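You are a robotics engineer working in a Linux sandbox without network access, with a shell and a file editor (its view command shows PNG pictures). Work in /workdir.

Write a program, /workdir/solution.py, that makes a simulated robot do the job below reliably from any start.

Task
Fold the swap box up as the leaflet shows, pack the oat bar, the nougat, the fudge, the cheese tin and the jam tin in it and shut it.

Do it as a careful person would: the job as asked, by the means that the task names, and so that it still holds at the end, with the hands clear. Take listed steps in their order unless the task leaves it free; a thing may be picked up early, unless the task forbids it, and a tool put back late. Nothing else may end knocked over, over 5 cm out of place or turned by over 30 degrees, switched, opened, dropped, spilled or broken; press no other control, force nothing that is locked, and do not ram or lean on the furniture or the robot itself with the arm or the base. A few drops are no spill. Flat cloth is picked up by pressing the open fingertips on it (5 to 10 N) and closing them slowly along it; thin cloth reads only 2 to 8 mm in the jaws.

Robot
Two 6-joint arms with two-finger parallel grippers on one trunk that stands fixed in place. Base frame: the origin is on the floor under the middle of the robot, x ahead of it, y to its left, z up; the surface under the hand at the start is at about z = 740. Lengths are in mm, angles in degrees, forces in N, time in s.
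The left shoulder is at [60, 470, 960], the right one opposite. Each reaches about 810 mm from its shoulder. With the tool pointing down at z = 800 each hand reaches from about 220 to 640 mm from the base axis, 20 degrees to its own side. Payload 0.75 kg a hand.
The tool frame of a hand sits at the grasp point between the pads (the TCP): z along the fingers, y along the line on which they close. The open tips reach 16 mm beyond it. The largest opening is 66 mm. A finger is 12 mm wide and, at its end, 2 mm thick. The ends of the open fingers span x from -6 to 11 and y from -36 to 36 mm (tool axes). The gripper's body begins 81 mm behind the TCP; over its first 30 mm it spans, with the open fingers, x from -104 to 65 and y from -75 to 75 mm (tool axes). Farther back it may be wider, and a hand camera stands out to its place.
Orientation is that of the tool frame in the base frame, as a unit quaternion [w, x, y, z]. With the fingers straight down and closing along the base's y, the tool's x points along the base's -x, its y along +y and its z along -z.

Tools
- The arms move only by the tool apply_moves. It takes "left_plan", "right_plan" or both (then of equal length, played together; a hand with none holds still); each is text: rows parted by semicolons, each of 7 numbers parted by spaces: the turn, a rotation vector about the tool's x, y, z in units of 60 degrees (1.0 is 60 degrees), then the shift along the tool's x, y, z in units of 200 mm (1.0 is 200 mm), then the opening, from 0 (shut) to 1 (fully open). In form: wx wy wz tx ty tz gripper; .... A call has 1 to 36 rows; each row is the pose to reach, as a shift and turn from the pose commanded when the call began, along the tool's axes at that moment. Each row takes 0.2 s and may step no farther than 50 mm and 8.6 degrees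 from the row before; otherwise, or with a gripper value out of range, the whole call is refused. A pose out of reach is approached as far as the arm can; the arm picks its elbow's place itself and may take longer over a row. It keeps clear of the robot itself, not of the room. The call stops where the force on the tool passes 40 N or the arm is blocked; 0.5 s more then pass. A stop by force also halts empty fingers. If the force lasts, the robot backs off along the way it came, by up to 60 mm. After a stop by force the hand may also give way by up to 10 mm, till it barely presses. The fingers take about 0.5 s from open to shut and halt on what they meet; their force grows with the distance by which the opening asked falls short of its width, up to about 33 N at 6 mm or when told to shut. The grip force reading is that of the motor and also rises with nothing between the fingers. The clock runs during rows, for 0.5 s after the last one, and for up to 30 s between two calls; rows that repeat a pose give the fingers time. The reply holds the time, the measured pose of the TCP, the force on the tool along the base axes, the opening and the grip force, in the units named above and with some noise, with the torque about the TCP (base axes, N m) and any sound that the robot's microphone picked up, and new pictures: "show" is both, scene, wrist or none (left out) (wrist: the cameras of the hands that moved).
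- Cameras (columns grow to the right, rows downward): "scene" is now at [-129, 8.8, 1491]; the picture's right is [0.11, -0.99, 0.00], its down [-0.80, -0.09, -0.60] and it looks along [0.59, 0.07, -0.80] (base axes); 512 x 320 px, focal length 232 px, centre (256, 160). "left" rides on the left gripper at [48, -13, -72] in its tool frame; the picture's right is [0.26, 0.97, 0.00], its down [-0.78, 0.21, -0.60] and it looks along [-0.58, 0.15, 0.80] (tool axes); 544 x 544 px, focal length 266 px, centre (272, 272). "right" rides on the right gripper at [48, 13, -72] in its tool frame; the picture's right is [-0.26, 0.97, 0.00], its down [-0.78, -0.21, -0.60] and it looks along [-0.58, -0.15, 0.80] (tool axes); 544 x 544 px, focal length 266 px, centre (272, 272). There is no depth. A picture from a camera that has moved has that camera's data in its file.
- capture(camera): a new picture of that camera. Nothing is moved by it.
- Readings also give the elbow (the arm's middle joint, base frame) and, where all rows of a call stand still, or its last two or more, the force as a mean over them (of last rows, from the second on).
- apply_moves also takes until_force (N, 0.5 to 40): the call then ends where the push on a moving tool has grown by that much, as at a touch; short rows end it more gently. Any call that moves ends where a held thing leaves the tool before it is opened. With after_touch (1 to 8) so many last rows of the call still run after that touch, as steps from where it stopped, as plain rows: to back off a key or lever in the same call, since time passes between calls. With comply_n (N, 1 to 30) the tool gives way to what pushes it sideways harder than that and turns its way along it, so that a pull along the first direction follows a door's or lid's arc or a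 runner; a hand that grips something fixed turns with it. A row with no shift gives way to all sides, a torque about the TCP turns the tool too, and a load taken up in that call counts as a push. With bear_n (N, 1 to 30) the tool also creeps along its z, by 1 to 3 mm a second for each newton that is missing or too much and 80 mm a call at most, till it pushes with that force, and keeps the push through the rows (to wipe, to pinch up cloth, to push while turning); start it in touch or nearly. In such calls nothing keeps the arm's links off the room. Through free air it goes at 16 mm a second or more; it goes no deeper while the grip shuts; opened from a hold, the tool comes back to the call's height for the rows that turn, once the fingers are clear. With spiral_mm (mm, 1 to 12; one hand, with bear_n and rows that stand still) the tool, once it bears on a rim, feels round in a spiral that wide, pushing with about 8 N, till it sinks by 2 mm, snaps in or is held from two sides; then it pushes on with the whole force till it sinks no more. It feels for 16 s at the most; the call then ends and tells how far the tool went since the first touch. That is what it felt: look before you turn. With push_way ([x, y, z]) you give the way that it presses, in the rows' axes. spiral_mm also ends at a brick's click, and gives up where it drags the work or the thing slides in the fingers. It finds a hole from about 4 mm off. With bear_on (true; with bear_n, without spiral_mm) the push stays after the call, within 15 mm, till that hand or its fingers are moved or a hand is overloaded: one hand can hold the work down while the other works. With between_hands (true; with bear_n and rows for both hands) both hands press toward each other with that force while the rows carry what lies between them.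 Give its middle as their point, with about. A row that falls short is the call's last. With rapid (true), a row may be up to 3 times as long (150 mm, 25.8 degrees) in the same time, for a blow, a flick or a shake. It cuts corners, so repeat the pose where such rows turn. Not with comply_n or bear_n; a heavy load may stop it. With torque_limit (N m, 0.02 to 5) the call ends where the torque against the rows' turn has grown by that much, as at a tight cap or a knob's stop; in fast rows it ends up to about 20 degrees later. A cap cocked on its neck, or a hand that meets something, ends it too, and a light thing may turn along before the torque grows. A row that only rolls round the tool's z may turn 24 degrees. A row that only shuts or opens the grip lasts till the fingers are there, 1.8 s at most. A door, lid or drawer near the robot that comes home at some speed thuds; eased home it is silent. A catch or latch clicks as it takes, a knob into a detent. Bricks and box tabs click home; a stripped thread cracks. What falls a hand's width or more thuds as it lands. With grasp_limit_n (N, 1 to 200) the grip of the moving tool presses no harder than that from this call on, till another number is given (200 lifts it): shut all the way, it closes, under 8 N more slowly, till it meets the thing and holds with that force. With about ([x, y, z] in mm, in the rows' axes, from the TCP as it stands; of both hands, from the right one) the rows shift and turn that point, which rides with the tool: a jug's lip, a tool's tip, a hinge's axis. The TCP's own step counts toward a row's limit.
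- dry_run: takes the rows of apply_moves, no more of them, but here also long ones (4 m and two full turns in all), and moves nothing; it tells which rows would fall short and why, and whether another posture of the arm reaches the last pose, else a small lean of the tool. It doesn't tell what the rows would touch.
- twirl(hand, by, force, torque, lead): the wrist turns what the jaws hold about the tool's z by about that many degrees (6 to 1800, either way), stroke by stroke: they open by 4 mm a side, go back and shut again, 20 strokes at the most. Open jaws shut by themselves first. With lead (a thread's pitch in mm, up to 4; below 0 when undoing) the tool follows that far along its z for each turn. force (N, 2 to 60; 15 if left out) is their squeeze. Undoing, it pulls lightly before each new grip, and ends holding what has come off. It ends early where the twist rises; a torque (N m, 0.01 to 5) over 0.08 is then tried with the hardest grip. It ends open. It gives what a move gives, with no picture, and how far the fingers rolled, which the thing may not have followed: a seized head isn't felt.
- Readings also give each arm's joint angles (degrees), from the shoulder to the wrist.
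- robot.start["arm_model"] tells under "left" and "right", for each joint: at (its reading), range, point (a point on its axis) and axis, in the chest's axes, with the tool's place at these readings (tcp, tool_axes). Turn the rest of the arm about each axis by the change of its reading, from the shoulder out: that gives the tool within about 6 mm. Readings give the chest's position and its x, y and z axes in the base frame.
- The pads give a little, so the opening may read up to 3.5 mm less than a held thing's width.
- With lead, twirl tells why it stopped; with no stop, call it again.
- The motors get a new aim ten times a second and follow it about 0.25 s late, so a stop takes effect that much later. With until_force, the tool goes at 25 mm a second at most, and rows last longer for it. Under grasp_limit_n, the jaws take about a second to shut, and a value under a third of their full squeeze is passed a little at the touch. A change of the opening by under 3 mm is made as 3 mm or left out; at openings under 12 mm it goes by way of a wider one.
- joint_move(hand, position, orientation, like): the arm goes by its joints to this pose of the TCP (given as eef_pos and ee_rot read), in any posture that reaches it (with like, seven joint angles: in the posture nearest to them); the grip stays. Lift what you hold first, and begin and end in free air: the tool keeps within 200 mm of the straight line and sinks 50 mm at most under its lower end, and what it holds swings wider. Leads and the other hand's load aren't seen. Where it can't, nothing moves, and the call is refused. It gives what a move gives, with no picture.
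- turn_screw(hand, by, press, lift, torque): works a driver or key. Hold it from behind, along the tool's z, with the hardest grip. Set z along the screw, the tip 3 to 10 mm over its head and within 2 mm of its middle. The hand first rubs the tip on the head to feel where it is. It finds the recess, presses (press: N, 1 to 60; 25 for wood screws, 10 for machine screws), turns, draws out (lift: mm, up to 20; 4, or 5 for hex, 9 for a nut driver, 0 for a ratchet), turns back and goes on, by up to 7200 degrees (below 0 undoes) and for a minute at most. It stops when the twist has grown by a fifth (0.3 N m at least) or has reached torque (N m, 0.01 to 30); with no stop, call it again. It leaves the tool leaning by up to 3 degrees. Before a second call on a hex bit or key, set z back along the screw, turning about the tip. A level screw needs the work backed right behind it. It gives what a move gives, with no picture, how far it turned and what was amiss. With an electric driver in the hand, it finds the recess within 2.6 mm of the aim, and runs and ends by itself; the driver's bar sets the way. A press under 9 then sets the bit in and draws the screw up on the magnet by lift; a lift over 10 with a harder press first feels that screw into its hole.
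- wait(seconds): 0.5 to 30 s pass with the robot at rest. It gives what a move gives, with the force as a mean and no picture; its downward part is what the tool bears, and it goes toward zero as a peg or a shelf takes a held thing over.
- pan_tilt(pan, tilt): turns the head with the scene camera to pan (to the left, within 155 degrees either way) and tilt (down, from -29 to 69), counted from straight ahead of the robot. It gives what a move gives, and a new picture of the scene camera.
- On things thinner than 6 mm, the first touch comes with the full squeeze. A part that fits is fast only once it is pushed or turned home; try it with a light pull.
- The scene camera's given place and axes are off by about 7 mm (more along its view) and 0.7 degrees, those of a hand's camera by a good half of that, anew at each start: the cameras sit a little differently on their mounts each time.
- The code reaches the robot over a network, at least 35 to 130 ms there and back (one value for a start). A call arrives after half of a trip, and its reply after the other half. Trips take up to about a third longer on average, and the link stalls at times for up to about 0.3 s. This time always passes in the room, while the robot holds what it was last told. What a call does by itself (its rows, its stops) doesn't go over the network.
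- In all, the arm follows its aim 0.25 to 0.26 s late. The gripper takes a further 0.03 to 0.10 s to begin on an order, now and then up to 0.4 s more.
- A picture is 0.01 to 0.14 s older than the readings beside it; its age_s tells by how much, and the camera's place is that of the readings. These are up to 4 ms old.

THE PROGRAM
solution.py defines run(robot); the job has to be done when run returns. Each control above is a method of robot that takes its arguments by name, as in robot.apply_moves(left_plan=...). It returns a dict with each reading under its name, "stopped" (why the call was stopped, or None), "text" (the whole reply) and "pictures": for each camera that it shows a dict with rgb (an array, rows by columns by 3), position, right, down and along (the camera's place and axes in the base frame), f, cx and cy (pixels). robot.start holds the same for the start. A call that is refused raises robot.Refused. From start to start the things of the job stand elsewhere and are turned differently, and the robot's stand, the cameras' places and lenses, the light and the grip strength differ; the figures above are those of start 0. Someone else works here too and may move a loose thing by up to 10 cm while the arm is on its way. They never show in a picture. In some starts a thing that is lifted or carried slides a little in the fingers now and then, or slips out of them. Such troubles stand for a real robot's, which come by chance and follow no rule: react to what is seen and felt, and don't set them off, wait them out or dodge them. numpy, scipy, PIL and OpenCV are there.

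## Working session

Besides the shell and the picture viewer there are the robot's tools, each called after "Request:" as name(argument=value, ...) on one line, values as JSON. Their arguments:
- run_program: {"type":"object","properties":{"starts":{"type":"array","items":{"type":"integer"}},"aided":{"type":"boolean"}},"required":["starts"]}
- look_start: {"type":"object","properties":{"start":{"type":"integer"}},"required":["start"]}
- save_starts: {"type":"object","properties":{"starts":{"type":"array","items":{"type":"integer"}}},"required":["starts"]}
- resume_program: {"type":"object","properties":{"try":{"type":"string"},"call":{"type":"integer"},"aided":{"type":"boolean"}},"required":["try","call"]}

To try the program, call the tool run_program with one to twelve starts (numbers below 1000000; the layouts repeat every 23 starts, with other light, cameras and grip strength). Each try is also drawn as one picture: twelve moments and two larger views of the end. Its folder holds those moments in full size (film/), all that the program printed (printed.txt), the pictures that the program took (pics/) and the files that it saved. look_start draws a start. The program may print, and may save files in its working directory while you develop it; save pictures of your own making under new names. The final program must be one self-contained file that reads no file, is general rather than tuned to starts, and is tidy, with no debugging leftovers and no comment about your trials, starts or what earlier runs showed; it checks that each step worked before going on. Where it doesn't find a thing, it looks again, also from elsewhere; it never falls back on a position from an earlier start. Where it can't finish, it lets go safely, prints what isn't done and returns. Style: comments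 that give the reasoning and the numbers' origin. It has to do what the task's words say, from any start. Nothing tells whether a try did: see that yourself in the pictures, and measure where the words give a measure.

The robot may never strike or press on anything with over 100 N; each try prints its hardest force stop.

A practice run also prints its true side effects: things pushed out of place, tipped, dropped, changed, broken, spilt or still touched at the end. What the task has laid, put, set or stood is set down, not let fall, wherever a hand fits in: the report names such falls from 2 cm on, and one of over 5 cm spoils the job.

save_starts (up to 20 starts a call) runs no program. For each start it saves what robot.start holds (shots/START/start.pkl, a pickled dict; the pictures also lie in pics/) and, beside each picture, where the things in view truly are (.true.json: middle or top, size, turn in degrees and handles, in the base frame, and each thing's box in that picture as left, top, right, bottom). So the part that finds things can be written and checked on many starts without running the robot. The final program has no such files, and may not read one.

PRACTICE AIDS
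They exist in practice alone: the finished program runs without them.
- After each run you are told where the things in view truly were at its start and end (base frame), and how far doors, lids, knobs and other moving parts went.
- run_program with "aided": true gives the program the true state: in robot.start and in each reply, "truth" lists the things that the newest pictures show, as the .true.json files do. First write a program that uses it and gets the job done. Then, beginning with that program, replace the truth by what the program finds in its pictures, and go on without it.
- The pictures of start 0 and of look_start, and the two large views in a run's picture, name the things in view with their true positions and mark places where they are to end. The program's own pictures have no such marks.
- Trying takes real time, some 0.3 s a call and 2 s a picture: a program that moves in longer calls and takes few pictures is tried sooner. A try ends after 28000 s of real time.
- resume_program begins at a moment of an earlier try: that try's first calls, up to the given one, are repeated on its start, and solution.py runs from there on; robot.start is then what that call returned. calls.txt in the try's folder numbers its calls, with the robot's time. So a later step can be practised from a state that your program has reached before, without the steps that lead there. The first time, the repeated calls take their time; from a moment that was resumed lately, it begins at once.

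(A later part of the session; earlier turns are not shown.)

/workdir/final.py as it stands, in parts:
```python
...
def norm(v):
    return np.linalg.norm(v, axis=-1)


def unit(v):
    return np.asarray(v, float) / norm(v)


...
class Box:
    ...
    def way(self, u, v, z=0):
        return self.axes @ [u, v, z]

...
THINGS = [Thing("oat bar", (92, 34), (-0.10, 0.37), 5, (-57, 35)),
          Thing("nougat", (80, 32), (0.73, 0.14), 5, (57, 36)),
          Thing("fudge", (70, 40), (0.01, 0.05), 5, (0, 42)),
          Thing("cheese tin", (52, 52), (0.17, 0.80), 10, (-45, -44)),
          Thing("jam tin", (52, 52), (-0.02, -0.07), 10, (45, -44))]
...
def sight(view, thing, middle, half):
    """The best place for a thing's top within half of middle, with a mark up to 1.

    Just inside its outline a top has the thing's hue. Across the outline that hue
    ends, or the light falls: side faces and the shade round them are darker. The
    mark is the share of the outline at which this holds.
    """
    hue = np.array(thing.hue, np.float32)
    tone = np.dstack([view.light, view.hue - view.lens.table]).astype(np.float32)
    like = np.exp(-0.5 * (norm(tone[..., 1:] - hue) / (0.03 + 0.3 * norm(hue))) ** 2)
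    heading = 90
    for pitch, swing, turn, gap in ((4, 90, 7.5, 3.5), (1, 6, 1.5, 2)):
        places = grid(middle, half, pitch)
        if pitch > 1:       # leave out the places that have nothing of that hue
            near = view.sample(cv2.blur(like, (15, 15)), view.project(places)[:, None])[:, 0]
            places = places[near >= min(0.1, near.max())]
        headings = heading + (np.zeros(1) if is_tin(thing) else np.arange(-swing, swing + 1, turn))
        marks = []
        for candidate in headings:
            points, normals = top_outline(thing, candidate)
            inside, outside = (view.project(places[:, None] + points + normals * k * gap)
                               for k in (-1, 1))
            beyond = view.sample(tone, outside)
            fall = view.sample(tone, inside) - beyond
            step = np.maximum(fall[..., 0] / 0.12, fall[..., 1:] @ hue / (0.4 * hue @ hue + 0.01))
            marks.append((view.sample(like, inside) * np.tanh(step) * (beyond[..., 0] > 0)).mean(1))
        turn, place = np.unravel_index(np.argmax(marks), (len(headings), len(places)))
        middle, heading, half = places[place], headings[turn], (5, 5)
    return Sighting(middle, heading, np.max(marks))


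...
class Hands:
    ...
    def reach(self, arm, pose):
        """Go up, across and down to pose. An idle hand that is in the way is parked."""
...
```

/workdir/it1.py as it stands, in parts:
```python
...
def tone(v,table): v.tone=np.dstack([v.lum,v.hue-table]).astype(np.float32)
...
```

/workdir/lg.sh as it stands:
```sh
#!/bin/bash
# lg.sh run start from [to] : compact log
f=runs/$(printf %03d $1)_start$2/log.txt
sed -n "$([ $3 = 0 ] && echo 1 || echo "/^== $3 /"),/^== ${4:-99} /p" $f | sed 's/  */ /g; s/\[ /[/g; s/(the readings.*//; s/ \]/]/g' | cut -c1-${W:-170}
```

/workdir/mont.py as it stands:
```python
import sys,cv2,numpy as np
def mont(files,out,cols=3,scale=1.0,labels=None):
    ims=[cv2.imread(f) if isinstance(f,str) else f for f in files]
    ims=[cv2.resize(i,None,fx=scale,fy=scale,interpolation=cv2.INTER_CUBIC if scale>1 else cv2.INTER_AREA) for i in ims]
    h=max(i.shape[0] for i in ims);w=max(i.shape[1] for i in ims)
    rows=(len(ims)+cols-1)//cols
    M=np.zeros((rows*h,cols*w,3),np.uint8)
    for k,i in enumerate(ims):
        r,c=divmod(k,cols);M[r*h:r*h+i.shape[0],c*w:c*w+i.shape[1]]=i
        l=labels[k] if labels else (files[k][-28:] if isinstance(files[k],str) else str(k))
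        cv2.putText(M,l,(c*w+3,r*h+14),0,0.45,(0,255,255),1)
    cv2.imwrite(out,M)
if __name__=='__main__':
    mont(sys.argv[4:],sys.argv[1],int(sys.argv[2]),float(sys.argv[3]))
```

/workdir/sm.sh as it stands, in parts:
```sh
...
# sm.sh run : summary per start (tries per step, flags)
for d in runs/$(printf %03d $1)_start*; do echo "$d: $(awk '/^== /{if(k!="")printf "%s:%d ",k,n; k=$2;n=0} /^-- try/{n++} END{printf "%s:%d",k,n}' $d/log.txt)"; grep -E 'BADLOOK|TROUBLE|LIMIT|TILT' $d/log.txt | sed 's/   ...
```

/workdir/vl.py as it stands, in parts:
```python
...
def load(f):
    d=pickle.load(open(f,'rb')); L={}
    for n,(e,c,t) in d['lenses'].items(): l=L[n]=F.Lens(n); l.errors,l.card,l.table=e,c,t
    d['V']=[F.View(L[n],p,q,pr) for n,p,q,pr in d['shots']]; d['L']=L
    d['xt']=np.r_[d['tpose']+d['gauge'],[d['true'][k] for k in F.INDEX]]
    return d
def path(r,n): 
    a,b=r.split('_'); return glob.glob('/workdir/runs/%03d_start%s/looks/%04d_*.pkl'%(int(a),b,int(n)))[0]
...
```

Request:
run_program(starts=[0,1,4,6,7,8,9,10], aided=true)

```text
start 0: the program ran to its end; ended at 353 s after 240 calls; force stops 0; side effects: none; picture: runs/082_start0/film.png
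truly, at the start (base frame, mm): swap box middle [438.0, 59.0, 741.0], turned 7.0 degrees; oat bar middle [308.0, -228.0, 749.0], turned -107.0 degrees; swap box inside top [438.0, 61.0, 743.0], turned 7.0 degrees; nougat middle [391.0, -214.0, 749.0], turned -106.0 degrees; fudge middle [455.0, -247.0, 748.0], turned -93.0 degrees; cheese tin middle [252.0, -349.0, 749.0], turned -81.0 degrees; jam tin middle [475.0, -328.0, 749.0], turned -88.0 degrees; swap box left side middle [313.0, 44.0, 741.0], turned to 0.0 degrees (shut 90.0, open 0.0); swap box left front ear middle [327.0, -73.0, 741.0], turned to -0.0 degrees (shut 90.0, open 0.0); swap box front wall middle [452.0, -56.0, 741.0], turned to -0.0 degrees (shut 90.0, open 0.0); swap box wall top middle [455.0, -84.0, 741.0], turned to -0.0 degrees (shut 90.0, open 0.0); swap box left back ear middle [299.0, 159.0, 741.0], turned to 0.0 degrees (shut 90.0, open 0.0); swap box inner wall middle [459.0, -111.0, 741.0], turned to 0.0 degrees (shut 90.0, open 0.0); swap box back wall middle [424.0, 175.0, 741.0], turned to -0.0 degrees (shut 90.0, open 0.0); swap box right side middle [563.0, 74.0, 741.0], turned to 0.0 degrees (shut 90.0, open 0.0); swap box right front ear middle [577.0, -42.0, 741.0], turned to -0.0 degrees (shut 90.0, open 0.0)
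truly, at the end (base frame, mm): swap box middle [337.0, 105.0, 741.0], turned 7.0 degrees; oat bar middle [278.0, 137.0, 752.0], turned -83.0 degrees; swap box inside top [337.0, 107.0, 743.0], turned 7.0 degrees; nougat middle [342.0, -170.0, 749.0], turned -89.0 degrees; fudge middle [455.0, -247.0, 748.0], turned -93.0 degrees; cheese tin middle [252.0, -349.0, 749.0], turned -81.0 degrees; jam tin middle [475.0, -328.0, 749.0], turned -88.0 degrees; swap box inner wall middle [357.0, -65.0, 742.0], turned to 0.0 degrees (shut 90.0, open 0.0); swap box wall top middle [353.0, -38.0, 742.0], turned to 0.0 degrees (shut 90.0, open 0.0); swap box front wall middle [350.0, -10.0, 742.0], turned to 0.0 degrees (shut 90.0, open 0.0); swap box left front ear middle [225.0, -26.0, 742.0], turned to -0.0 degrees (shut 90.0, open 0.0); swap box right front ear middle [475.0, 3.0, 742.0], turned to -0.0 degrees (shut 90.0, open 0.0); swap box lid middle [311.0, 331.0, 742.0], turned to -0.0 degrees (shut 90.0, open 0.0); swap box right lid wing middle [426.0, 348.0, 742.0], turned to 0.0 degrees (shut 90.0, open 0.0); swap box back wall middle [324.0, 221.0, 742.0], turned to 0.0 degrees (shut 90.0, open 0.0); swap box right back ear middle [449.0, 235.0, 742.0], turned to 0.1 degrees (shut 90.0, open 0.0)
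truly, parts that move: swap box left side turns from 90 (shut) to 0 (open) degrees: 0 at the start, 0 to 0.1 on the way, 0.1 at the end; swap box left front ear turns from 90 (shut) to 0 (open) degrees: -0 at the start, -0 to -0 on the way, -0 at the end; swap box front wall turns from 90 (shut) to 0 (open) degrees: -0 at the start, -0 to -0 on the way, 0 at the end; swap box wall top turns from 90 (shut) to 0 (open) degrees: -0 at the start, -0 to -0 on the way, 0 at the end; swap box left back ear turns from 90 (shut) to 0 (open) degrees: 0 at the start, 0 to 0.1 on the way, 0.1 at the end; swap box inner wall turns from 90 (shut) to 0 (open) degrees: 0 at the start, 0 to 0 on the way, 0 at the end; swap box back wall turns from 90 (shut) to 0 (open) degrees: -0 at the start, -0 to -0 on the way, 0 at the end; swap box right side turns from 90 (shut) to 0 (open) degrees: 0 at the start, 0 to 0.2 on the way, 0.2 at the end
Backing off: the oat bar isn't in the jaws
NOT DONE 3 packing the nougat @ 182

start 1: the program ran to its end; ended at 259 s after 128 calls; force stops 0; side effects: none; picture: runs/082_start1/film.png
truly, at the start (base frame, mm): swap box middle [375.0, 21.0, 741.0], turned -6.0 degrees; oat bar middle [285.0, -239.0, 749.0], turned -89.0 degrees; swap box inside top [375.0, 23.0, 743.0], turned -6.0 degrees; nougat middle [383.0, -270.0, 749.0], turned -87.0 degrees; fudge middle [439.0, -239.0, 748.0], turned -87.0 degrees; cheese tin middle [260.0, -341.0, 749.0], turned -115.0 degrees; jam tin middle [499.0, -335.0, 749.0], turned -45.0 degrees; swap box front wall middle [363.0, -95.0, 741.0], turned to -0.0 degrees (shut 90.0, open 0.0); swap box left side middle [250.0, 34.0, 741.0], turned to 0.0 degrees (shut 90.0,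 open 0.0); swap box wall top middle [360.0, -122.0, 741.0], turned to -0.0 degrees (shut 90.0, open 0.0); swap box left front ear middle [238.0, -83.0, 741.0], turned to -0.0 degrees (shut 90.0, open 0.0); swap box back wall middle [387.0, 137.0, 741.0], turned to -0.0 degrees (shut 90.0, open 0.0); swap box inner wall middle [357.0, -150.0, 741.0], turned to 0.0 degrees (shut 90.0, open 0.0); swap box right side middle [501.0, 8.0, 741.0], turned to 0.0 degrees (shut 90.0, open 0.0); swap box right front ear middle [488.0, -109.0, 741.0], turned to -0.0 degrees (shut 90.0, open 0.0); swap box left back ear middle [262.0, 149.0, 741.0], turned to 0.0 degrees (shut 90.0, open 0.0)
truly, at the end (base frame, mm): swap box middle [375.0, 21.0, 741.0], turned -6.0 degrees; oat bar middle [285.0, -239.0, 749.0], turned -89.0 degrees; swap box inside top [375.0, 23.0, 743.0], turned -6.0 degrees; nougat middle [383.0, -270.0, 749.0], turned -87.0 degrees; fudge middle [439.0, -239.0, 748.0], turned -87.0 degrees; cheese tin middle [260.0, -341.0, 749.0], turned -115.0 degrees; jam tin middle [499.0, -335.0, 749.0], turned -45.0 degrees; swap box inner wall middle [357.0, -150.0, 741.0], turned to 0.0 degrees (shut 90.0, open 0.0); swap box wall top middle [360.0, -122.0, 741.0], turned to -0.0 degrees (shut 90.0, open 0.0); swap box front wall middle [363.0, -95.0, 741.0], turned to -0.0 degrees (shut 90.0, open 0.0); swap box right front ear middle [488.0, -109.0, 741.0], turned to -0.0 degrees (shut 90.0, open 0.0); swap box left front ear middle [238.0, -83.0, 741.0], turned to -0.0 degrees (shut 90.0, open 0.0); swap box lid flap middle [410.0, 353.0, 741.0], turned to 0.0 degrees (shut 90.0, open 0.0); swap box right side middle [501.0, 8.0, 741.0], turned to 0.0 degrees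 (shut 90.0, open 0.0); swap box lid middle [399.0, 247.0, 741.0], turned to 0.0 degrees (shut 90.0, open 0.0); swap box left lid wing middle [283.0, 262.0, 741.0], turned to 0.0 degrees (shut 90.0, open 0.0)
truly, parts that move: swap box front wall turns from 90 (shut) to 0 (open) degrees: -0 at the start, -0 to -0 on the way, -0 at the end; swap box left side turns from 90 (shut) to 0 (open) degrees: 0 at the start, 0 to 0 on the way, 0 at the end; swap box wall top turns from 90 (shut) to 0 (open) degrees: -0 at the start, -0 to -0 on the way, -0 at the end; swap box left front ear turns from 90 (shut) to 0 (open) degrees: -0 at the start, -0 to -0 on the way, -0 at the end; swap box back wall turns from 90 (shut) to 0 (open) degrees: -0 at the start, -0 to -0 on the way, -0 at the end; swap box inner wall turns from 90 (shut) to 0 (open) degrees: 0 at the start, 0 to 0 on the way, 0 at the end; swap box right side turns from 90 (shut) to 0 (open) degrees: 0 at the start, 0 to 0 on the way, 0 at the end; swap box right front ear turns from 90 (shut) to 0 (open) degrees: -0 at the start, -0 to -0 on the way, -0 at the end
Backing off: a pose is out of reach
Backing off: a pose is out of reach
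Backing off: a pose is out of reach
Backing off: a pose is out of reach
Backing off: a pose is out of reach
Backing off: a pose is out of reach
Backing off: a pose is out of reach
Backing off: a pose is out of reach
NOT DONE 1 bring @ 92

start 4: the program ran to its end; ended at 436 s after 271 calls; force stops 0; side effects: none; picture: runs/082_start4/film.png
truly, at the start (base frame, mm): swap box middle [432.0, 105.0, 741.0], turned 14.0 degrees; oat bar middle [253.0, -235.0, 749.0], turned -55.0 degrees; swap box inside top [432.0, 107.0, 743.0], turned 14.0 degrees; nougat middle [372.0, -191.0, 749.0], turned -74.0 degrees; fudge middle [449.0, -206.0, 748.0], turned -70.0 degrees; cheese tin middle [276.0, -332.0, 749.0], turned -109.0 degrees; jam tin middle [510.0, -330.0, 749.0], turned -74.0 degrees; swap box left side middle [310.0, 75.0, 741.0], turned to 0.0 degrees (shut 90.0, open 0.0); swap box left front ear middle [339.0, -39.0, 741.0], turned to -0.0 degrees (shut 90.0, open 0.0); swap box front wall middle [461.0, -7.0, 741.0], turned to -0.0 degrees (shut 90.0, open 0.0); swap box wall top middle [467.0, -34.0, 741.0], turned to -0.0 degrees (shut 90.0, open 0.0); swap box left back ear middle [282.0, 187.0, 741.0], turned to 0.0 degrees (shut 90.0, open 0.0); swap box inner wall middle [474.0, -61.0, 741.0], turned to 0.0 degrees (shut 90.0, open 0.0); swap box back wall middle [404.0, 218.0, 741.0], turned to -0.0 degrees (shut 90.0, open 0.0); swap box right side middle [554.0, 136.0, 741.0], turned to 0.0 degrees (shut 90.0, open 0.0); swap box right front ear middle [583.0, 22.0, 741.0], turned to -0.0 degrees (shut 90.0, open 0.0)
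truly, at the end (base frame, mm): swap box middle [331.0, 108.0, 741.0], turned 5.0 degrees; oat bar middle [270.0, 137.0, 752.0], turned -85.0 degrees; swap box inside top [331.0, 109.0, 743.0], turned 5.0 degrees; nougat middle [448.0, -351.0, 749.0], turned -90.0 degrees; fudge middle [449.0, -206.0, 748.0], turned -70.0 degrees; cheese tin middle [276.0, -332.0, 749.0], turned -109.0 degrees; jam tin middle [510.0, -330.0, 749.0], turned -74.0 degrees; swap box inner wall middle [346.0, -63.0, 742.0], turned to -0.0 degrees (shut 90.0, open 0.0); swap box wall top middle [343.0, -36.0, 742.0], turned to 0.0 degrees (shut 90.0, open 0.0); swap box front wall middle [341.0, -8.0, 742.0], turned to 0.1 degrees (shut 90.0, open 0.0); swap box left front ear middle [216.0, -20.0, 742.0], turned to 0.2 degrees (shut 90.0, open 0.0); swap box right front ear middle [467.0, 1.0, 742.0], turned to 0.0 degrees (shut 90.0, open 0.0); swap box lid middle [313.0, 334.0, 741.0], turned to -0.0 degrees (shut 90.0, open 0.0); swap box right lid wing middle [428.0, 347.0, 742.0], turned to 0.2 degrees (shut 90.0, open 0.0); swap box back wall middle [322.0, 224.0, 741.0], turned to 0.0 degrees (shut 90.0, open 0.0); swap box lid flap middle [304.0, 440.0, 742.0], turned to 0.0 degrees (shut 90.0, open 0.0)
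truly, parts that move: swap box left side turns from 90 (shut) to 0 (open) degrees: 0 at the start, 0 to 0.1 on the way, 0.1 at the end; swap box left front ear turns from 90 (shut) to 0 (open) degrees: -0 at the start, -0 to 0.2 on the way, 0.2 at the end; swap box front wall turns from 90 (shut) to 0 (open) degrees: -0 at the start, -0 to 0.2 on the way, 0.1 at the end; swap box wall top turns from 90 (shut) to 0 (open) degrees: -0 at the start, -0 to -0 on the way, 0 at the end; swap box left back ear turns from 90 (shut) to 0 (open) degrees: 0 at the start, 0 to 0.1 on the way, 0.1 at the end; swap box inner wall turns from 90 (shut) to 0 (open) degrees: 0 at the start, 0 to 0 on the way, -0 at the end; swap box back wall turns from 90 (shut) to 0 (open) degrees: -0 at the start, -0 to 0.1 on the way, 0 at the end; swap box right side turns from 90 (shut) to 0 (open) degrees: 0 at the start, 0 to 0.2 on the way, 0.2 at the end
Backing off: the oat bar isn't in the jaws
Backing off: the oat bar isn't in the jaws
Backing off: the oat bar isn't in the jaws
NOT DONE 3 packing the nougat @ 210

start 6: the program ran to its end; ended at 324 s after 217 calls; force stops 0; side effects: none; picture: runs/082_start6/film.png
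truly, at the start (base frame, mm): swap box middle [458.0, 55.0, 741.0], turned 7.0 degrees; oat bar middle [346.0, -203.0, 749.0], turned -112.0 degrees; swap box inside top [457.0, 57.0, 743.0], turned 7.0 degrees; nougat middle [494.0, -229.0, 749.0], turned -87.0 degrees; fudge middle [573.0, -208.0, 748.0], turned -71.0 degrees; cheese tin middle [310.0, -368.0, 749.0], turned -108.0 degrees; jam tin middle [505.0, -368.0, 749.0], turned -56.0 degrees; swap box left side middle [332.0, 40.0, 741.0], turned to 0.0 degrees (shut 90.0, open 0.0); swap box left front ear middle [346.0, -76.0, 741.0], turned to -0.0 degrees (shut 90.0, open 0.0); swap box left back ear middle [319.0, 155.0, 741.0], turned to 0.0 degrees (shut 90.0, open 0.0); swap box front wall middle [471.0, -60.0, 741.0], turned to -0.0 degrees (shut 90.0, open 0.0); swap box wall top middle [475.0, -88.0, 741.0], turned to -0.0 degrees (shut 90.0, open 0.0); swap box back wall middle [444.0, 171.0, 741.0], turned to -0.0 degrees (shut 90.0, open 0.0); swap box inner wall middle [478.0, -115.0, 741.0], turned to 0.0 degrees (shut 90.0, open 0.0); swap box right side middle [583.0, 70.0, 741.0], turned to 0.0 degrees (shut 90.0, open 0.0); swap box left lid wing middle [315.0, 270.0, 741.0], turned to 0.0 degrees (shut 90.0, open 0.0)
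truly, at the end (base frame, mm): swap box middle [341.0, 107.0, 741.0], turned 7.0 degrees; oat bar middle [281.0, 138.0, 752.0], turned -83.0 degrees; swap box inside top [340.0, 109.0, 743.0], turned 7.0 degrees; nougat middle [361.0, -170.0, 749.0], turned -90.0 degrees; fudge middle [573.0, -208.0, 748.0], turned -71.0 degrees; cheese tin middle [310.0, -368.0, 749.0], turned -108.0 degrees; jam tin middle [505.0, -368.0, 749.0], turned -56.0 degrees; swap box inner wall middle [361.0, -63.0, 742.0], turned to 0.0 degrees (shut 90.0, open 0.0); swap box wall top middle [358.0, -36.0, 742.0], turned to 0.0 degrees (shut 90.0, open 0.0); swap box front wall middle [355.0, -8.0, 742.0], turned to 0.1 degrees (shut 90.0, open 0.0); swap box left front ear middle [230.0, -25.0, 742.0], turned to -0.0 degrees (shut 90.0, open 0.0); swap box right front ear middle [480.0, 6.0, 742.0], turned to -0.0 degrees (shut 90.0, open 0.0); swap box lid middle [313.0, 333.0, 741.0], turned to -0.0 degrees (shut 90.0, open 0.0); swap box right lid wing middle [428.0, 350.0, 742.0], turned to 0.0 degrees (shut 90.0, open 0.0); video camera middle [430.0, 500.0, 780.0], turned -90.0 degrees; swap box back wall middle [327.0, 222.0, 741.0], turned to 0.0 degrees (shut 90.0, open 0.0)
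truly, parts that move: swap box left side turns from 90 (shut) to 0 (open) degrees: 0 at the start, 0 to 0.1 on the way, 0.1 at the end; swap box left front ear turns from 90 (shut) to 0 (open) degrees: -0 at the start, -0 to -0 on the way, -0 at the end; swap box left back ear turns from 90 (shut) to 0 (open) degrees: 0 at the start, 0 to 0.1 on the way, 0.1 at the end; swap box front wall turns from 90 (shut) to 0 (open) degrees: -0 at the start, -0 to 0.1 on the way, 0.1 at the end; swap box wall top turns from 90 (shut) to 0 (open) degrees: -0 at the start, -0 to -0 on the way, 0 at the end; swap box back wall turns from 90 (shut) to 0 (open) degrees: -0 at the start, -0 to 0.1 on the way, 0 at the end; swap box inner wall turns from 90 (shut) to 0 (open) degrees: 0 at the start, 0 to 0 on the way, 0 at the end; swap box right side turns from 90 (shut) to 0 (open) degrees: 0 at the start, 0 to 0.2 on the way, 0.2 at the end
NOT DONE 3 packing the nougat @ 165

start 7: the program ran to its end; ended at 472 s after 310 calls; force stops 0; side effects: none; picture: runs/082_start7/film.png
truly, at the start (base frame, mm): swap box middle [425.0, 68.0, 741.0], turned 6.0 degrees; oat bar middle [356.0, -241.0, 749.0], turned -75.0 degrees; swap box inside top [425.0, 70.0, 743.0], turned 6.0 degrees; nougat middle [465.0, -305.0, 749.0], turned -89.0 degrees; fudge middle [507.0, -183.0, 748.0], turned -73.0 degrees; cheese tin middle [425.0, -398.0, 749.0], turned -78.0 degrees; jam tin middle [532.0, -383.0, 749.0], turned -99.0 degrees; swap box left side middle [300.0, 54.0, 741.0], turned to 0.0 degrees (shut 90.0, open 0.0); swap box left front ear middle [312.0, -63.0, 741.0], turned to -0.0 degrees (shut 90.0, open 0.0); swap box front wall middle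 [438.0, -48.0, 741.0], turned to -0.0 degrees (shut 90.0, open 0.0); swap box left back ear middle [287.0, 169.0, 741.0], turned to 0.0 degrees (shut 90.0, open 0.0); swap box wall top middle [441.0, -75.0, 741.0], turned to -0.0 degrees (shut 90.0, open 0.0); swap box back wall middle [412.0, 183.0, 741.0], turned to -0.0 degrees (shut 90.0, open 0.0); swap box inner wall middle [444.0, -103.0, 741.0], turned to 0.0 degrees (shut 90.0, open 0.0); swap box right side middle [550.0, 81.0, 741.0], turned to 0.0 degrees (shut 90.0, open 0.0); swap box right front ear middle [563.0, -35.0, 741.0], turned to -0.0 degrees (shut 90.0, open 0.0)
truly, at the end (base frame, mm): swap box middle [341.0, 100.0, 741.0], turned 6.0 degrees; oat bar middle [282.0, 127.0, 752.0], turned -83.0 degrees; swap box inside top [341.0, 102.0, 743.0], turned 6.0 degrees; nougat middle [333.0, -232.0, 749.0], turned -90.0 degrees; fudge middle [507.0, -183.0, 748.0], turned -73.0 degrees; cheese tin middle [425.0, -398.0, 749.0], turned -78.0 degrees; jam tin middle [532.0, -383.0, 749.0], turned -99.0 degrees; swap box inner wall middle [360.0, -70.0, 742.0], turned to -0.0 degrees (shut 90.0, open 0.0); swap box wall top middle [357.0, -43.0, 742.0], turned to 0.0 degrees (shut 90.0, open 0.0); swap box front wall middle [354.0, -15.0, 742.0], turned to 0.1 degrees (shut 90.0, open 0.0); swap box left front ear middle [229.0, -31.0, 742.0], turned to -0.0 degrees (shut 90.0, open 0.0); swap box right front ear middle [479.0, -2.0, 742.0], turned to 0.1 degrees (shut 90.0, open 0.0); swap box lid middle [316.0, 326.0, 742.0], turned to -0.0 degrees (shut 90.0, open 0.0); swap box right lid wing middle [431.0, 342.0, 742.0], turned to 0.0 degrees (shut 90.0, open 0.0); video camera middle [430.0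, 500.0, 780.0], turned -90.0 degrees; swap box lid flap middle [304.0, 432.0, 741.0], turned to 0.0 degrees (shut 90.0, open 0.0)
truly, parts that move: swap box left side turns from 90 (shut) to 0 (open) degrees: 0 at the start, 0 to 0.2 on the way, 0.2 at the end; swap box left front ear turns from 90 (shut) to 0 (open) degrees: -0 at the start, -0 to -0 on the way, -0 at the end; swap box front wall turns from 90 (shut) to 0 (open) degrees: -0 at the start, -0 to 0.1 on the way, 0.1 at the end; swap box left back ear turns from 90 (shut) to 0 (open) degrees: 0 at the start, 0 to 0.2 on the way, 0.2 at the end; swap box wall top turns from 90 (shut) to 0 (open) degrees: -0 at the start, -0 to -0 on the way, 0 at the end; swap box back wall turns from 90 (shut) to 0 (open) degrees: -0 at the start, -0 to -0 on the way, 0 at the end; swap box inner wall turns from 90 (shut) to 0 (open) degrees: 0 at the start, 0 to 0 on the way, -0 at the end; swap box right side turns from 90 (shut) to 0 (open) degrees: 0 at the start, 0 to 0.2 on the way, 0.2 at the end
Backing off: the oat bar isn't in the jaws
Backing off: the oat bar isn't in the jaws
Backing off: the oat bar isn't in the jaws
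Backing off: the nougat isn't in the jaws
Backing off: the nougat isn't in the jaws
NOT DONE 3 packing the nougat @ 230

start 8: the program ran to its end; ended at 416 s after 278 calls; force stops 0; side effects: none; picture: runs/082_start8/film.png
truly, at the start (base frame, mm): swap box middle [462.0, 86.0, 741.0], turned -14.0 degrees; oat bar middle [299.0, -237.0, 749.0], turned -102.0 degrees; swap box inside top [462.0, 88.0, 743.0], turned -14.0 degrees; nougat middle [428.0, -199.0, 749.0], turned -84.0 degrees; fudge middle [571.0, -197.0, 748.0], turned -61.0 degrees; cheese tin middle [380.0, -296.0, 749.0], turned -73.0 degrees; jam tin middle [493.0, -344.0, 749.0], turned -71.0 degrees; swap box left front ear middle [311.0, 3.0, 741.0], turned to -0.0 degrees (shut 90.0, open 0.0); swap box left side middle [340.0, 117.0, 741.0], turned to 0.0 degrees (shut 90.0, open 0.0); swap box front wall middle [434.0, -26.0, 741.0], turned to -0.0 degrees (shut 90.0, open 0.0); swap box wall top middle [427.0, -53.0, 741.0], turned to -0.0 degrees (shut 90.0, open 0.0); swap box inner wall middle [420.0, -80.0, 741.0], turned to 0.0 degrees (shut 90.0, open 0.0); napkin middle [489.0, -580.0, 758.0], its own corners [[439.0, -492.0, 746.0], [400.0, -663.0, 746.0], [579.0, -679.0, 754.0], [580.0, -508.0, 746.0]], 34% lying open; wooden tray middle [490.0, -580.0, 755.0], turned -90.0 degrees; swap box left back ear middle [368.0, 229.0, 741.0], turned to 0.0 degrees (shut 90.0, open 0.0); swap box right front ear middle [556.0, -58.0, 741.0], turned to -0.0 degrees (shut 90.0, open 0.0)
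truly, at the end (base frame, mm): swap box middle [333.0, 115.0, 741.0], turned 1.0 degrees; oat bar middle [279.0, 150.0, 752.0], turned -89.0 degrees; swap box inside top [333.0, 116.0, 743.0], turned 1.0 degrees; nougat middle [331.0, -166.0, 749.0], turned -90.0 degrees; fudge middle [571.0, -197.0, 748.0], turned -61.0 degrees; cheese tin middle [380.0, -296.0, 749.0], turned -73.0 degrees; jam tin middle [493.0, -344.0, 749.0], turned -71.0 degrees; swap box inner wall middle [336.0, -57.0, 742.0], turned to -0.0 degrees (shut 90.0, open 0.0); swap box wall top middle [336.0, -29.0, 742.0], turned to -0.0 degrees (shut 90.0, open 0.0); swap box front wall middle [335.0, -1.0, 742.0], turned to 0.1 degrees (shut 90.0, open 0.0); swap box right front ear middle [461.0, 0.0, 742.0], turned to 0.0 degrees (shut 90.0, open 0.0); swap box lid middle [327.0, 342.0, 742.0], turned to -0.0 degrees (shut 90.0, open 0.0); swap box left front ear middle [209.0, -5.0, 742.0], turned to 0.0 degrees (shut 90.0, open 0.0); swap box right lid wing middle [443.0, 348.0, 742.0], turned to 0.4 degrees (shut 90.0, open 0.0); swap box back wall middle [330.0, 231.0, 742.0], turned to 0.0 degrees (shut 90.0, open 0.0); swap box lid flap middle [325.0, 449.0, 742.0], turned to 0.0 degrees (shut 90.0, open 0.0)
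truly, parts that move: swap box left front ear turns from 90 (shut) to 0 (open) degrees: -0 at the start, -0 to -0 on the way, 0 at the end; swap box left side turns from 90 (shut) to 0 (open) degrees: 0 at the start, 0 to 0.2 on the way, 0.2 at the end; swap box front wall turns from 90 (shut) to 0 (open) degrees: -0 at the start, -0 to 0.1 on the way, 0.1 at the end; swap box wall top turns from 90 (shut) to 0 (open) degrees: -0 at the start, -0 to -0 on the way, -0 at the end; swap box inner wall turns from 90 (shut) to 0 (open) degrees: 0 at the start, 0 to 0 on the way, -0 at the end; swap box left back ear turns from 90 (shut) to 0 (open) degrees: 0 at the start, 0 to 0.2 on the way, 0.2 at the end; swap box right front ear turns from 90 (shut) to 0 (open) degrees: -0 at the start, -0 to -0 on the way, 0 at the end; swap box right side turns from 90 (shut) to 0 (open) degrees: 0 at the start, 0 to 0.3 on the way, 0.3 at the end
Backing off: the oat bar isn't in the jaws
Backing off: stopped in row 9 (right hand): the held thing left the tool; the commanded pose is now the measured one
NOT DONE 3 packing the nougat @ 209

start 9: the program ran to its end; ended at 409 s after 265 calls; force stops 0; side effects: nougat was let fall 4 cm into its place; picture: runs/082_start9/film.png
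truly, at the start (base frame, mm): swap box middle [425.0, 46.0, 741.0], turned 26.0 degrees; oat bar middle [278.0, -175.0, 749.0], turned -89.0 degrees; swap box inside top [424.0, 47.0, 743.0], turned 26.0 degrees; nougat middle [375.0, -233.0, 749.0], turned -75.0 degrees; fudge middle [534.0, -214.0, 748.0], turned -109.0 degrees; cheese tin middle [342.0, -323.0, 749.0], turned -77.0 degrees; jam tin middle [495.0, -328.0, 749.0], turned -103.0 degrees; swap box left side middle [312.0, -10.0, 741.0], turned to 0.0 degrees (shut 90.0, open 0.0); swap box left back ear middle [261.0, 94.0, 741.0], turned to 0.0 degrees (shut 90.0, open 0.0); swap box back wall middle [373.0, 150.0, 741.0], turned to -0.0 degrees (shut 90.0, open 0.0); swap box left front ear middle [364.0, -115.0, 741.0], turned to -0.0 degrees (shut 90.0, open 0.0); swap box front wall middle [476.0, -59.0, 741.0], turned to -0.0 degrees (shut 90.0, open 0.0); swap box inner wall middle [501.0, -108.0, 741.0], turned to -0.0 degrees (shut 90.0, open 0.0); swap box wall top middle [489.0, -84.0, 741.0], turned to -0.0 degrees (shut 90.0, open 0.0); napkin middle [489.0, -580.0, 758.0], its own corners [[439.0, -492.0, 746.0], [400.0, -663.0, 746.0], [579.0, -679.0, 754.0], [580.0, -508.0, 746.0]], 34% lying open; swap box right side middle [538.0, 101.0, 741.0], turned to 0.0 degrees (shut 90.0, open 0.0)
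truly, at the end (base frame, mm): swap box middle [342.0, 109.0, 741.0], turned 1.0 degrees; oat bar middle [285.0, 142.0, 752.0], turned -88.0 degrees; swap box inside top [342.0, 110.0, 743.0], turned 1.0 degrees; nougat middle [368.0, -168.0, 749.0], turned -90.0 degrees; fudge middle [534.0, -214.0, 748.0], turned -109.0 degrees; cheese tin middle [342.0, -323.0, 749.0], turned -77.0 degrees; jam tin middle [495.0, -328.0, 749.0], turned -103.0 degrees; swap box inner wall middle [347.0, -63.0, 742.0], turned to -0.0 degrees (shut 90.0, open 0.0); swap box wall top middle [346.0, -35.0, 742.0], turned to -0.0 degrees (shut 90.0, open 0.0); swap box front wall middle [345.0, -8.0, 742.0], turned to 0.1 degrees (shut 90.0, open 0.0); swap box right front ear middle [471.0, -6.0, 742.0], turned to 0.2 degrees (shut 90.0, open 0.0); swap box lid middle [337.0, 336.0, 741.0], turned to -0.0 degrees (shut 90.0, open 0.0); swap box left front ear middle [219.0, -12.0, 742.0], turned to 0.0 degrees (shut 90.0, open 0.0); swap box right lid wing middle [453.0, 342.0, 742.0], turned to 0.3 degrees (shut 90.0, open 0.0); swap box lid flap middle [334.0, 442.0, 742.0], turned to 0.0 degrees (shut 90.0, open 0.0); swap box back wall middle [340.0, 225.0, 741.0], turned to 0.0 degrees (shut 90.0, open 0.0)
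truly, parts that move: swap box left side turns from 90 (shut) to 0 (open) degrees: 0 at the start, 0 to 0.1 on the way, 0.1 at the end; swap box left back ear turns from 90 (shut) to 0 (open) degrees: 0 at the start, 0 to 0.1 on the way, 0.1 at the end; swap box back wall turns from 90 (shut) to 0 (open) degrees: -0 at the start, -0.1 to -0 on the way, 0 at the end; swap box left front ear turns from 90 (shut) to 0 (open) degrees: -0 at the start, -0 to -0 on the way, 0 at the end; swap box front wall turns from 90 (shut) to 0 (open) degrees: -0 at the start, -0 to 0.1 on the way, 0.1 at the end; swap box inner wall turns from 90 (shut) to 0 (open) degrees: -0 at the start, -0 to -0 on the way, -0 at the end; swap box wall top turns from 90 (shut) to 0 (open) degrees: -0 at the start, -0 to -0 on the way, -0 at the end; swap box right side turns from 90 (shut) to 0 (open) degrees: 0 at the start, 0 to 0.2 on the way, 0.2 at the end
Backing off: the oat bar isn't in the jaws
Backing off: stopped in row 8 (right hand): the held thing left the tool; the commanded pose is now the measured one
NOT DONE 3 packing the nougat @ 198

start 10: the program ran to its end; ended at 346 s after 213 calls; force stops 0; side effects: none; picture: runs/082_start10/film.png
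truly, at the start (base frame, mm): swap box middle [351.0, 58.0, 741.0], turned 3.0 degrees; oat bar middle [240.0, -220.0, 749.0], turned -102.0 degrees; swap box inside top [351.0, 60.0, 743.0], turned 3.0 degrees; nougat middle [355.0, -246.0, 749.0], turned -90.0 degrees; fudge middle [501.0, -231.0, 748.0], turned -64.0 degrees; cheese tin middle [230.0, -323.0, 749.0], turned -104.0 degrees; jam tin middle [429.0, -332.0, 749.0], turned -100.0 degrees; swap box left front ear middle [232.0, -66.0, 741.0], turned to -0.0 degrees (shut 90.0, open 0.0); swap box front wall middle [358.0, -58.0, 741.0], turned to -0.0 degrees (shut 90.0, open 0.0); swap box left side middle [226.0, 51.0, 741.0], turned to 0.0 degrees (shut 90.0, open 0.0); swap box wall top middle [359.0, -86.0, 741.0], turned to -0.0 degrees (shut 90.0, open 0.0); swap box inner wall middle [361.0, -113.0, 741.0], turned to 0.0 degrees (shut 90.0, open 0.0); swap box left back ear middle [219.0, 167.0, 741.0], turned to 0.0 degrees (shut 90.0, open 0.0); swap box back wall middle [345.0, 174.0, 741.0], turned to -0.0 degrees (shut 90.0, open 0.0); swap box right front ear middle [484.0, -52.0, 741.0], turned to -0.0 degrees (shut 90.0, open 0.0); swap box right side middle [477.0, 65.0, 741.0], turned to 0.0 degrees (shut 90.0, open 0.0)
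truly, at the end (base frame, mm): swap box middle [336.0, 109.0, 741.0], turned 2.0 degrees; oat bar middle [279.0, 136.0, 752.0], turned -88.0 degrees; swap box inside top [336.0, 110.0, 743.0], turned 2.0 degrees; nougat middle [340.0, -168.0, 749.0], turned -90.0 degrees; fudge middle [502.0, -231.0, 748.0], turned -64.0 degrees; cheese tin middle [230.0, -323.0, 749.0], turned -104.0 degrees; jam tin middle [429.0, -332.0, 749.0], turned -100.0 degrees; swap box inner wall middle [343.0, -63.0, 742.0], turned to -0.0 degrees (shut 90.0, open 0.0); swap box wall top middle [342.0, -36.0, 742.0], turned to -0.0 degrees (shut 90.0, open 0.0); swap box front wall middle [341.0, -8.0, 742.0], turned to 0.0 degrees (shut 90.0, open 0.0); swap box right front ear middle [467.0, -3.0, 742.0], turned to -0.0 degrees (shut 90.0, open 0.0); swap box left front ear middle [215.0, -14.0, 742.0], turned to -0.0 degrees (shut 90.0, open 0.0); swap box lid middle [326.0, 336.0, 741.0], turned to -0.0 degrees (shut 90.0, open 0.0); swap box right lid wing middle [442.0, 344.0, 742.0], turned to 0.0 degrees (shut 90.0, open 0.0); swap box back wall middle [331.0, 225.0, 741.0], turned to 0.0 degrees (shut 90.0, open 0.0); swap box lid flap middle [321.0, 442.0, 741.0], turned to 0.0 degrees (shut 90.0, open 0.0)
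truly, parts that move: swap box left front ear turns from 90 (shut) to 0 (open) degrees: -0 at the start, -0 to -0 on the way, -0 at the end; swap box front wall turns from 90 (shut) to 0 (open) degrees: -0 at the start, -0 to -0 on the way, 0 at the end; swap box left side turns from 90 (shut) to 0 (open) degrees: 0 at the start, 0 to 0.1 on the way, 0.1 at the end; swap box wall top turns from 90 (shut) to 0 (open) degrees: -0 at the start, -0 to -0 on the way, -0 at the end; swap box inner wall turns from 90 (shut) to 0 (open) degrees: 0 at the start, 0 to 0 on the way, -0 at the end; swap box left back ear turns from 90 (shut) to 0 (open) degrees: 0 at the start, 0 to 0.1 on the way, 0.1 at the end; swap box back wall turns from 90 (shut) to 0 (open) degrees: -0 at the start, -0 to 0.1 on the way, 0 at the end; swap box right front ear turns from 90 (shut) to 0 (open) degrees: -0 at the start, -0 to -0 on the way, -0 at the end
NOT DONE 3 packing the nougat @ 165
```

```bash
cd /workdir
for s in 4 7; do echo START $s; W=130 ./lg.sh 82 $s 2 3 | grep -E 'sight oat|try|TROUB|!!|pack:' | sed 's/ z7.*tilt/ t/; s/ F\[[^]]*\]//' | head -24; done | cut -c1-110; grep -m3 -B1 'TROUBLE' runs/082_start1/log.txt | cut -c1-200
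```

```text
START 4
-- try @65
#68 sight oat bar [262. -232.] 124 mark 0.67 uv[-107. -335.] d[-1.8 1.1] t0
#71 sight oat bar [264. -235.] 124 mark 0.72 uv[-105. -338.] d[0.2 -1.9] t0
#72 pack:1844 R e[0 -1 -1] w60.6 
#73 pack:1845 R e[-2 -1 -1] w56.6 
#73 TROUBLE the oat bar isn't in the jaws ['pack:1848']
-- try @78
#81 sight oat bar [262. -232.] 126 mark 0.66 uv[-109. -334.] d[-1.8 1.1] t0
#84 sight oat bar [264. -235.] 124 mark 0.72 uv[-107. -337.] d[0.2 -1.9] t0
#85 pack:1844 R e[2 0 0] w60.5 
#86 pack:1845 R e[-2 -2 -1] w50.7 
#86 TROUBLE the oat bar isn't in the jaws ['pack:1848']
-- try @91
#94 sight oat bar [262. -232.] 124 mark 0.66 uv[-109. -334.] d[-1.8 1.1] t0
#97 sight oat bar [264. -235.] 124 mark 0.72 uv[-107. -337.] d[0.2 -1.9] t0
#98 pack:1844 R e[2 -2 -1] w60.3 
#99 pack:1845 R e[0 -3 -1] w55.2 
#99 TROUBLE the oat bar isn't in the jaws ['pack:1848']
-- try @104
#107 sight oat bar [262. -232.] 124 mark 0.66 uv[-109. -334.] d[-1.8 1.1] t0
#110 sight oat bar [264. -235.] 124 mark 0.71 uv[-107. -337.] d[0.2 -1.9] t0
#111 pack:1844 R e[-2 -1 -1] w60.1 
#112 pack:1845 R e[-2 -1 -1] w33.5 
#113 pack:1851 R e[0 -2 1] w33.5 
START 7
-- try @48
#51 sight oat bar [361. -238.] 105 mark 0.48 uv[-22. -346.] d[-1.8 0.8] t0
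#57 sight oat bar [363. -238.] 104 mark 0.63 uv[-20. -346.] d[0.2 0.8] t0
#59 sight oat bar [362. -235.] 105 mark 0.64 uv[-21. -343.] d[-0.8 3.8] t0
#61 sight oat bar [359. -239.] 105 mark 0.42 uv[-24. -346.] d[-3.8 -0.2] t0
#66 sight oat bar [364. -240.] 105 mark 0.76 uv[-19. -348.] d[1.2 -1.2] t0
#67 pack:1844 R e[3 -4 0] w59.9 
#68 pack:1845 R e[3 -4 0] w60.3 
#68 TROUBLE the oat bar isn't in the jaws ['pack:1848']
-- try @73
#76 sight oat bar [361. -237.] 105 mark 0.51 uv[-26. -339.] d[-1.8 1.8] t0
#82 sight oat bar [363. -238.] 105 mark 0.63 uv[-24. -340.] d[0.2 0.8] t0
#84 sight oat bar [362. -235.] 106 mark 0.63 uv[-25. -337.] d[-0.8 3.8] t0
#86 sight oat bar [359. -239.] 105 mark 0.41 uv[-29. -340.] d[-3.8 -0.2] t0
#91 sight oat bar [364. -240.] 105 mark 0.79 uv[-24. -342.] d[1.2 -1.2] t0
#92 pack:1844 R e[1 1 0] w60.8 
#93 pack:1845 R e[1 1 0] w58.9 
#93 TROUBLE the oat bar isn't in the jaws ['pack:1848']
-- try @98
#101 sight oat bar [361. -237.] 105 mark 0.50 uv[-27. -339.] d[-1.8 1.8] t0
#107 sight oat bar [363. -238.] 104 mark 0.69 uv[-25. -340.] d[0.2 0.8] t0
#110 sight oat bar [364. -240.] 105 mark 0.77 uv[-24. -342.] d[1.2 -1.2] t0
#111 pack:1844 R e[1 -1 -1] w60.2 
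#112 pack:1845 R e[-1 0 -1] w42.6 
  LIMIT [  44.4   35.3  103.6   69.9   25.8 -175.7]
#39 TROUBLE a pose is out of reach ['reach:1154', 'touch', 'swing']
--
  LIMIT [  44.    35.2  103.9   69.9   27.  -175.6]
#46 TROUBLE a pose is out of reach ['reach:1154', 'touch', 'swing']
--
  LIMIT [  44.1   35.1  104.    69.6   26.2 -175.1]
#53 TROUBLE a pose is out of reach ['reach:1154', 'touch', 'swing']
```

```bash
cd /workdir; for s in 8 9; do echo START $s; grep -B5 -A12 -m1 '!!stopped' runs/082_start$s/log.txt | sed 's/  */ /g' | cut -c1-130; done; head -3 runs/082_start9/calls.txt | cut -c1-200
```

```text
START 8
-- try @110
#114 inspect:1765<pack R e[ 1 2 -1] F[1 1 4] w65.8 
#114 sight nougat [ 433. -205.] 94 mark 0.93 uv[ 87. -316.] d[-1.7 -1. ] z749.0 yaw-84.0 tilt0
#115 pack:1844 R e[ 1 2 -2] F[-3 -2 2] w57.7 
#116 pack:1845 R e[ 1 2 -3] F[-1 -1 4] w31.5 
#117 pack:1851 R e[ 1 5 30] F[0 2 0] w10.6 !!stopped in row 9 (right hand): the held thing left the tool; the commanded pose is no
#117 TROUBLE stopped in row 9 (right hand): the held thing left the tool; the commanded pose is now the measured one ['pack:1851']
#118 back_off:1165<recover R e[ 3 2 -5] F[-1 -2 3] w10.8 
#119 back_off:1165<recover R e[ 4 3 -5] F[-2 -2 3] w10.8 
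#120 back_off:1165<recover R e[ 4 3 -5] F[ 0 -1 2] w10.8 
#121 back_off:1165<recover R e[ 4 3 -6] F[0 0 4] w10.8 
#122 back_off:1165<recover R e[ 5 4 -5] F[0 0 4] w10.8 
#123 withdraw:1176<back_off R e[ 3 3 -1] F[-6 -6 1] w30.8 
#124 withdraw:1177<back_off R e[ 3 3 -1] F[ 0 1 -5] w30.8 
#127 look [340 110 1] d[ 0.2 0.4 -0.3] 105/106 129/133 
-- try @127
#130 sight nougat [ 374. -178.] 81 mark 0.77 uv[ 31. -288.] d[-2.7 -1. ] z749.0 yaw-98.0 tilt0
#130 sight fudge [ 397. -114.] 183 mark 0.41 uv[ 55. -225.] d[-180.7 88. ] z748.0 yaw-61.0 tilt0
START 9
-- try @163
#164 inspect:1765<pack R e[1 1 1] F[ 7 5 -4] w65.8 
#164 sight nougat [ 368. -171.] 90 mark 0.88 uv[ 17. -278.] d[-2.7 -0.9] z749.0 yaw-90.0 tilt0
#165 pack:1844 R e[-1 1 0] F[0 0 3] w57.4 
#166 pack:1845 R e[-2 0 -2] F[3 4 4] w31.6 
#167 pack:1851 R e[ 1 -12 30] F[3 4 0] w0.0 !!stopped in row 8 (right hand): the held thing left the tool; the commanded pose is n
#167 TROUBLE stopped in row 8 (right hand): the held thing left the tool; the commanded pose is now the measured one ['pack:1851']
#170 look [346 107 1] d[-0.5 -0. -0.5] 113/114 134/134 
-- try @170
#173 sight nougat [ 359. -166.] 66 mark 0.79 uv[ 9. -273.] d[-3.7 -1.9] z749.0 yaw-114.0 tilt0
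#176 inspect:1765<pack R e[1 1 0] F[1 1 3] w66.0 
#176 sight nougat [ 375. -191.] 114 mark 0.11 uv[ 24. -298.] d[-16.7 69.1] z749.0 yaw-105.0 tilt0
#176 sight nougat [ 389. -258.] 76 mark 0.46 uv[ 37. -365.] d[-2.7 2.1] z749.0 yaw-105.0 tilt0
-- try @176
#179 sight nougat [ 386. -260.] 75 mark 0.57 uv[ 34. -367.] d[-5.7 0.1] z749.0 yaw-105.0 tilt0
#181 sight nougat [ 389. -259.] 74 mark 0.47 uv[ 37. -366.] d[-2.7 1.1] z749.0 yaw-105.0 tilt0
#185 sight nougat [ 388. -262.] 75 mark 0.88 uv[ 36. -369.] d[-3.7 -1.9] z749.0 yaw-105.0 tilt0
#188 inspect:1765<pack R e[ 0 1 -1] F[1 1 3] w66.0 
1 1.2 s pan_tilt
2 2.8 s apply_moves
3 5.4 s apply_moves
```

```bash
cd /workdir; ls shots | tr '\n' ' '; cat > /tmp/t3.py <<'E'
import sys; sys.path.insert(0,'/workdir')
from vl import *; import final as F; from final import *
import inspect as I
src=I.getsource(F.sight)
V={'old':src,
 'ell':src.replace('like = np.exp(-0.5 * (norm(tone[..., 1:] - hue) / (0.03 + 0.3 * norm(hue))) ** 2)',
   'way=unit(hue); off=(tone[...,1:]-hue)@np.array([way,way[::-1]*[1,-1]]).T; like=np.exp(-0.5*((off/(0.03+np.array([.4,.15])*norm(hue)))**2).sum(2)).astype(np.float32)')}
V['ell2']=V['ell'].replace('0.4 * hue @ hue + 0.01','0.25 * hue @ hue + 0.01')
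S={}
for k,s in V.items(): g=dict(vars(F)); exec(s,g); S[k]=g['sight']
R={}
for f in sorted(glob.glob('runs/08[12]_*/looks/*thing.pkl'))[::2]:
    d=load(f); v=d['V'][-1]
    for th in (THINGS if d['half'][0]>140 else [t for t in THINGS if t.name==d['name']]):
        t=d['things'].get(th.name)
        if not t: continue
        c=np.r_[t['centre'][:2]+d['gauge'][:2]]
        for k,s in S.items():
            r=s(v,th,d['middle'],d['half']); ok=norm(r.top[:2]-c)<9
            R.setdefault((th.name,k),[]).append((ok,r.mark,d['half'][0]<30))
for k,a in R.items():
    a=np.array(a); t=a[a[:,0]==1]; fl=a[a[:,0]==0,1]
    print(k,'true',len(t),np.percentile(t[:,1],(5,25,50)).round(2).tolist(),'near',np.sort(t[t[:,2]==1,1])[:3].round(2).tolist(),'false',len(fl),np.sort(fl)[-3:].round(2).tolist())
E
time OMP_NUM_THREADS=1 python3 /tmp/t3.py
```

```text
0 1 10 11 12 13 14 15 16 17 18 19 2 3 4 5 6 7 8 9 ('oat bar', 'old') true 37 [0.42, 0.62, 0.69] near [0.5400000214576721, 0.5899999737739563, 0.6299999952316284] false 25 [0.23999999463558197, 0.23999999463558197, 0.25]
('oat bar', 'ell') true 36 [0.53, 0.68, 0.74] near [0.5400000214576721, 0.5899999737739563, 0.6899999976158142] false 26 [0.25, 0.25999999046325684, 0.30000001192092896]
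('oat bar', 'ell2') true 36 [0.61, 0.73, 0.78] near [0.6299999952316284, 0.7099999785423279, 0.7400000095367432] false 26 [0.30000001192092896, 0.30000001192092896, 0.3400000035762787]
('nougat', 'old') true 88 [0.47, 0.68, 0.89] near [0.8600000143051147, 0.8700000047683716, 0.8700000047683716] false 14 [0.3400000035762787, 0.3799999952316284, 0.4000000059604645]
('nougat', 'ell') true 88 [0.51, 0.72, 0.9] near [0.8399999737739563, 0.8500000238418579, 0.8600000143051147] false 14 [0.3700000047683716, 0.4099999964237213, 0.4099999964237213]
('nougat', 'ell2') true 88 [0.54, 0.77, 0.92] near [0.8700000047683716, 0.8700000047683716, 0.8799999952316284] false 14 [0.3499999940395355, 0.38999998569488525, 0.4000000059604645]
('fudge', 'old') true 21 [0.49, 0.76, 0.85] near [0.7599999904632568, 0.7900000214576721, 0.8600000143051147] false 26 [0.44999998807907104, 0.47999998927116394, 0.5099999904632568]
('fudge', 'ell') true 21 [0.51, 0.77, 0.85] near [0.7699999809265137, 0.800000011920929, 0.8700000047683716] false 26 [0.4699999988079071, 0.49000000953674316, 0.5099999904632568]
('fudge', 'ell2') true 21 [0.51, 0.77, 0.85] near [0.7699999809265137, 0.800000011920929, 0.8700000047683716] false 26 [0.4699999988079071, 0.49000000953674316, 0.5099999904632568]
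('cheese tin', 'old') true 27 [0.74, 0.82, 0.89] near [0.9200000166893005, 0.9300000071525574, 0.9300000071525574] false 20 [0.17000000178813934, 0.20000000298023224, 0.25]
('cheese tin', 'ell') true 27 [0.77, 0.85, 0.91] near [0.9200000166893005, 0.9300000071525574, 0.9399999976158142] false 20 [0.2199999988079071, 0.23000000417232513, 0.25999999046325684]
('cheese tin', 'ell2') true 27 [0.84, 0.89, 0.94] near [0.9300000071525574, 0.9599999785423279, 0.9700000286102295] false 20 [0.25, 0.25, 0.33000001311302185]
('jam tin', 'old') true 29 [0.75, 0.83, 0.91] near [0.8100000023841858, 0.8199999928474426, 0.8799999952316284] false 19 [0.46000000834465027, 0.5299999713897705, 0.5799999833106995]
('jam tin', 'ell') true 29 [0.75, 0.83, 0.91] near [0.8199999928474426, 0.8299999833106995, 0.8799999952316284] false 19 [0.44999998807907104, 0.550000011920929, 0.5899999737739563]
('jam tin', 'ell2') true 29 [0.75, 0.83, 0.91] near [0.8199999928474426, 0.8299999833106995, 0.8799999952316284] false 19 [0.44999998807907104, 0.550000011920929, 0.5899999737739563]
real	1m43.369s
user	1m32.811s
sys	0m9.726s
```

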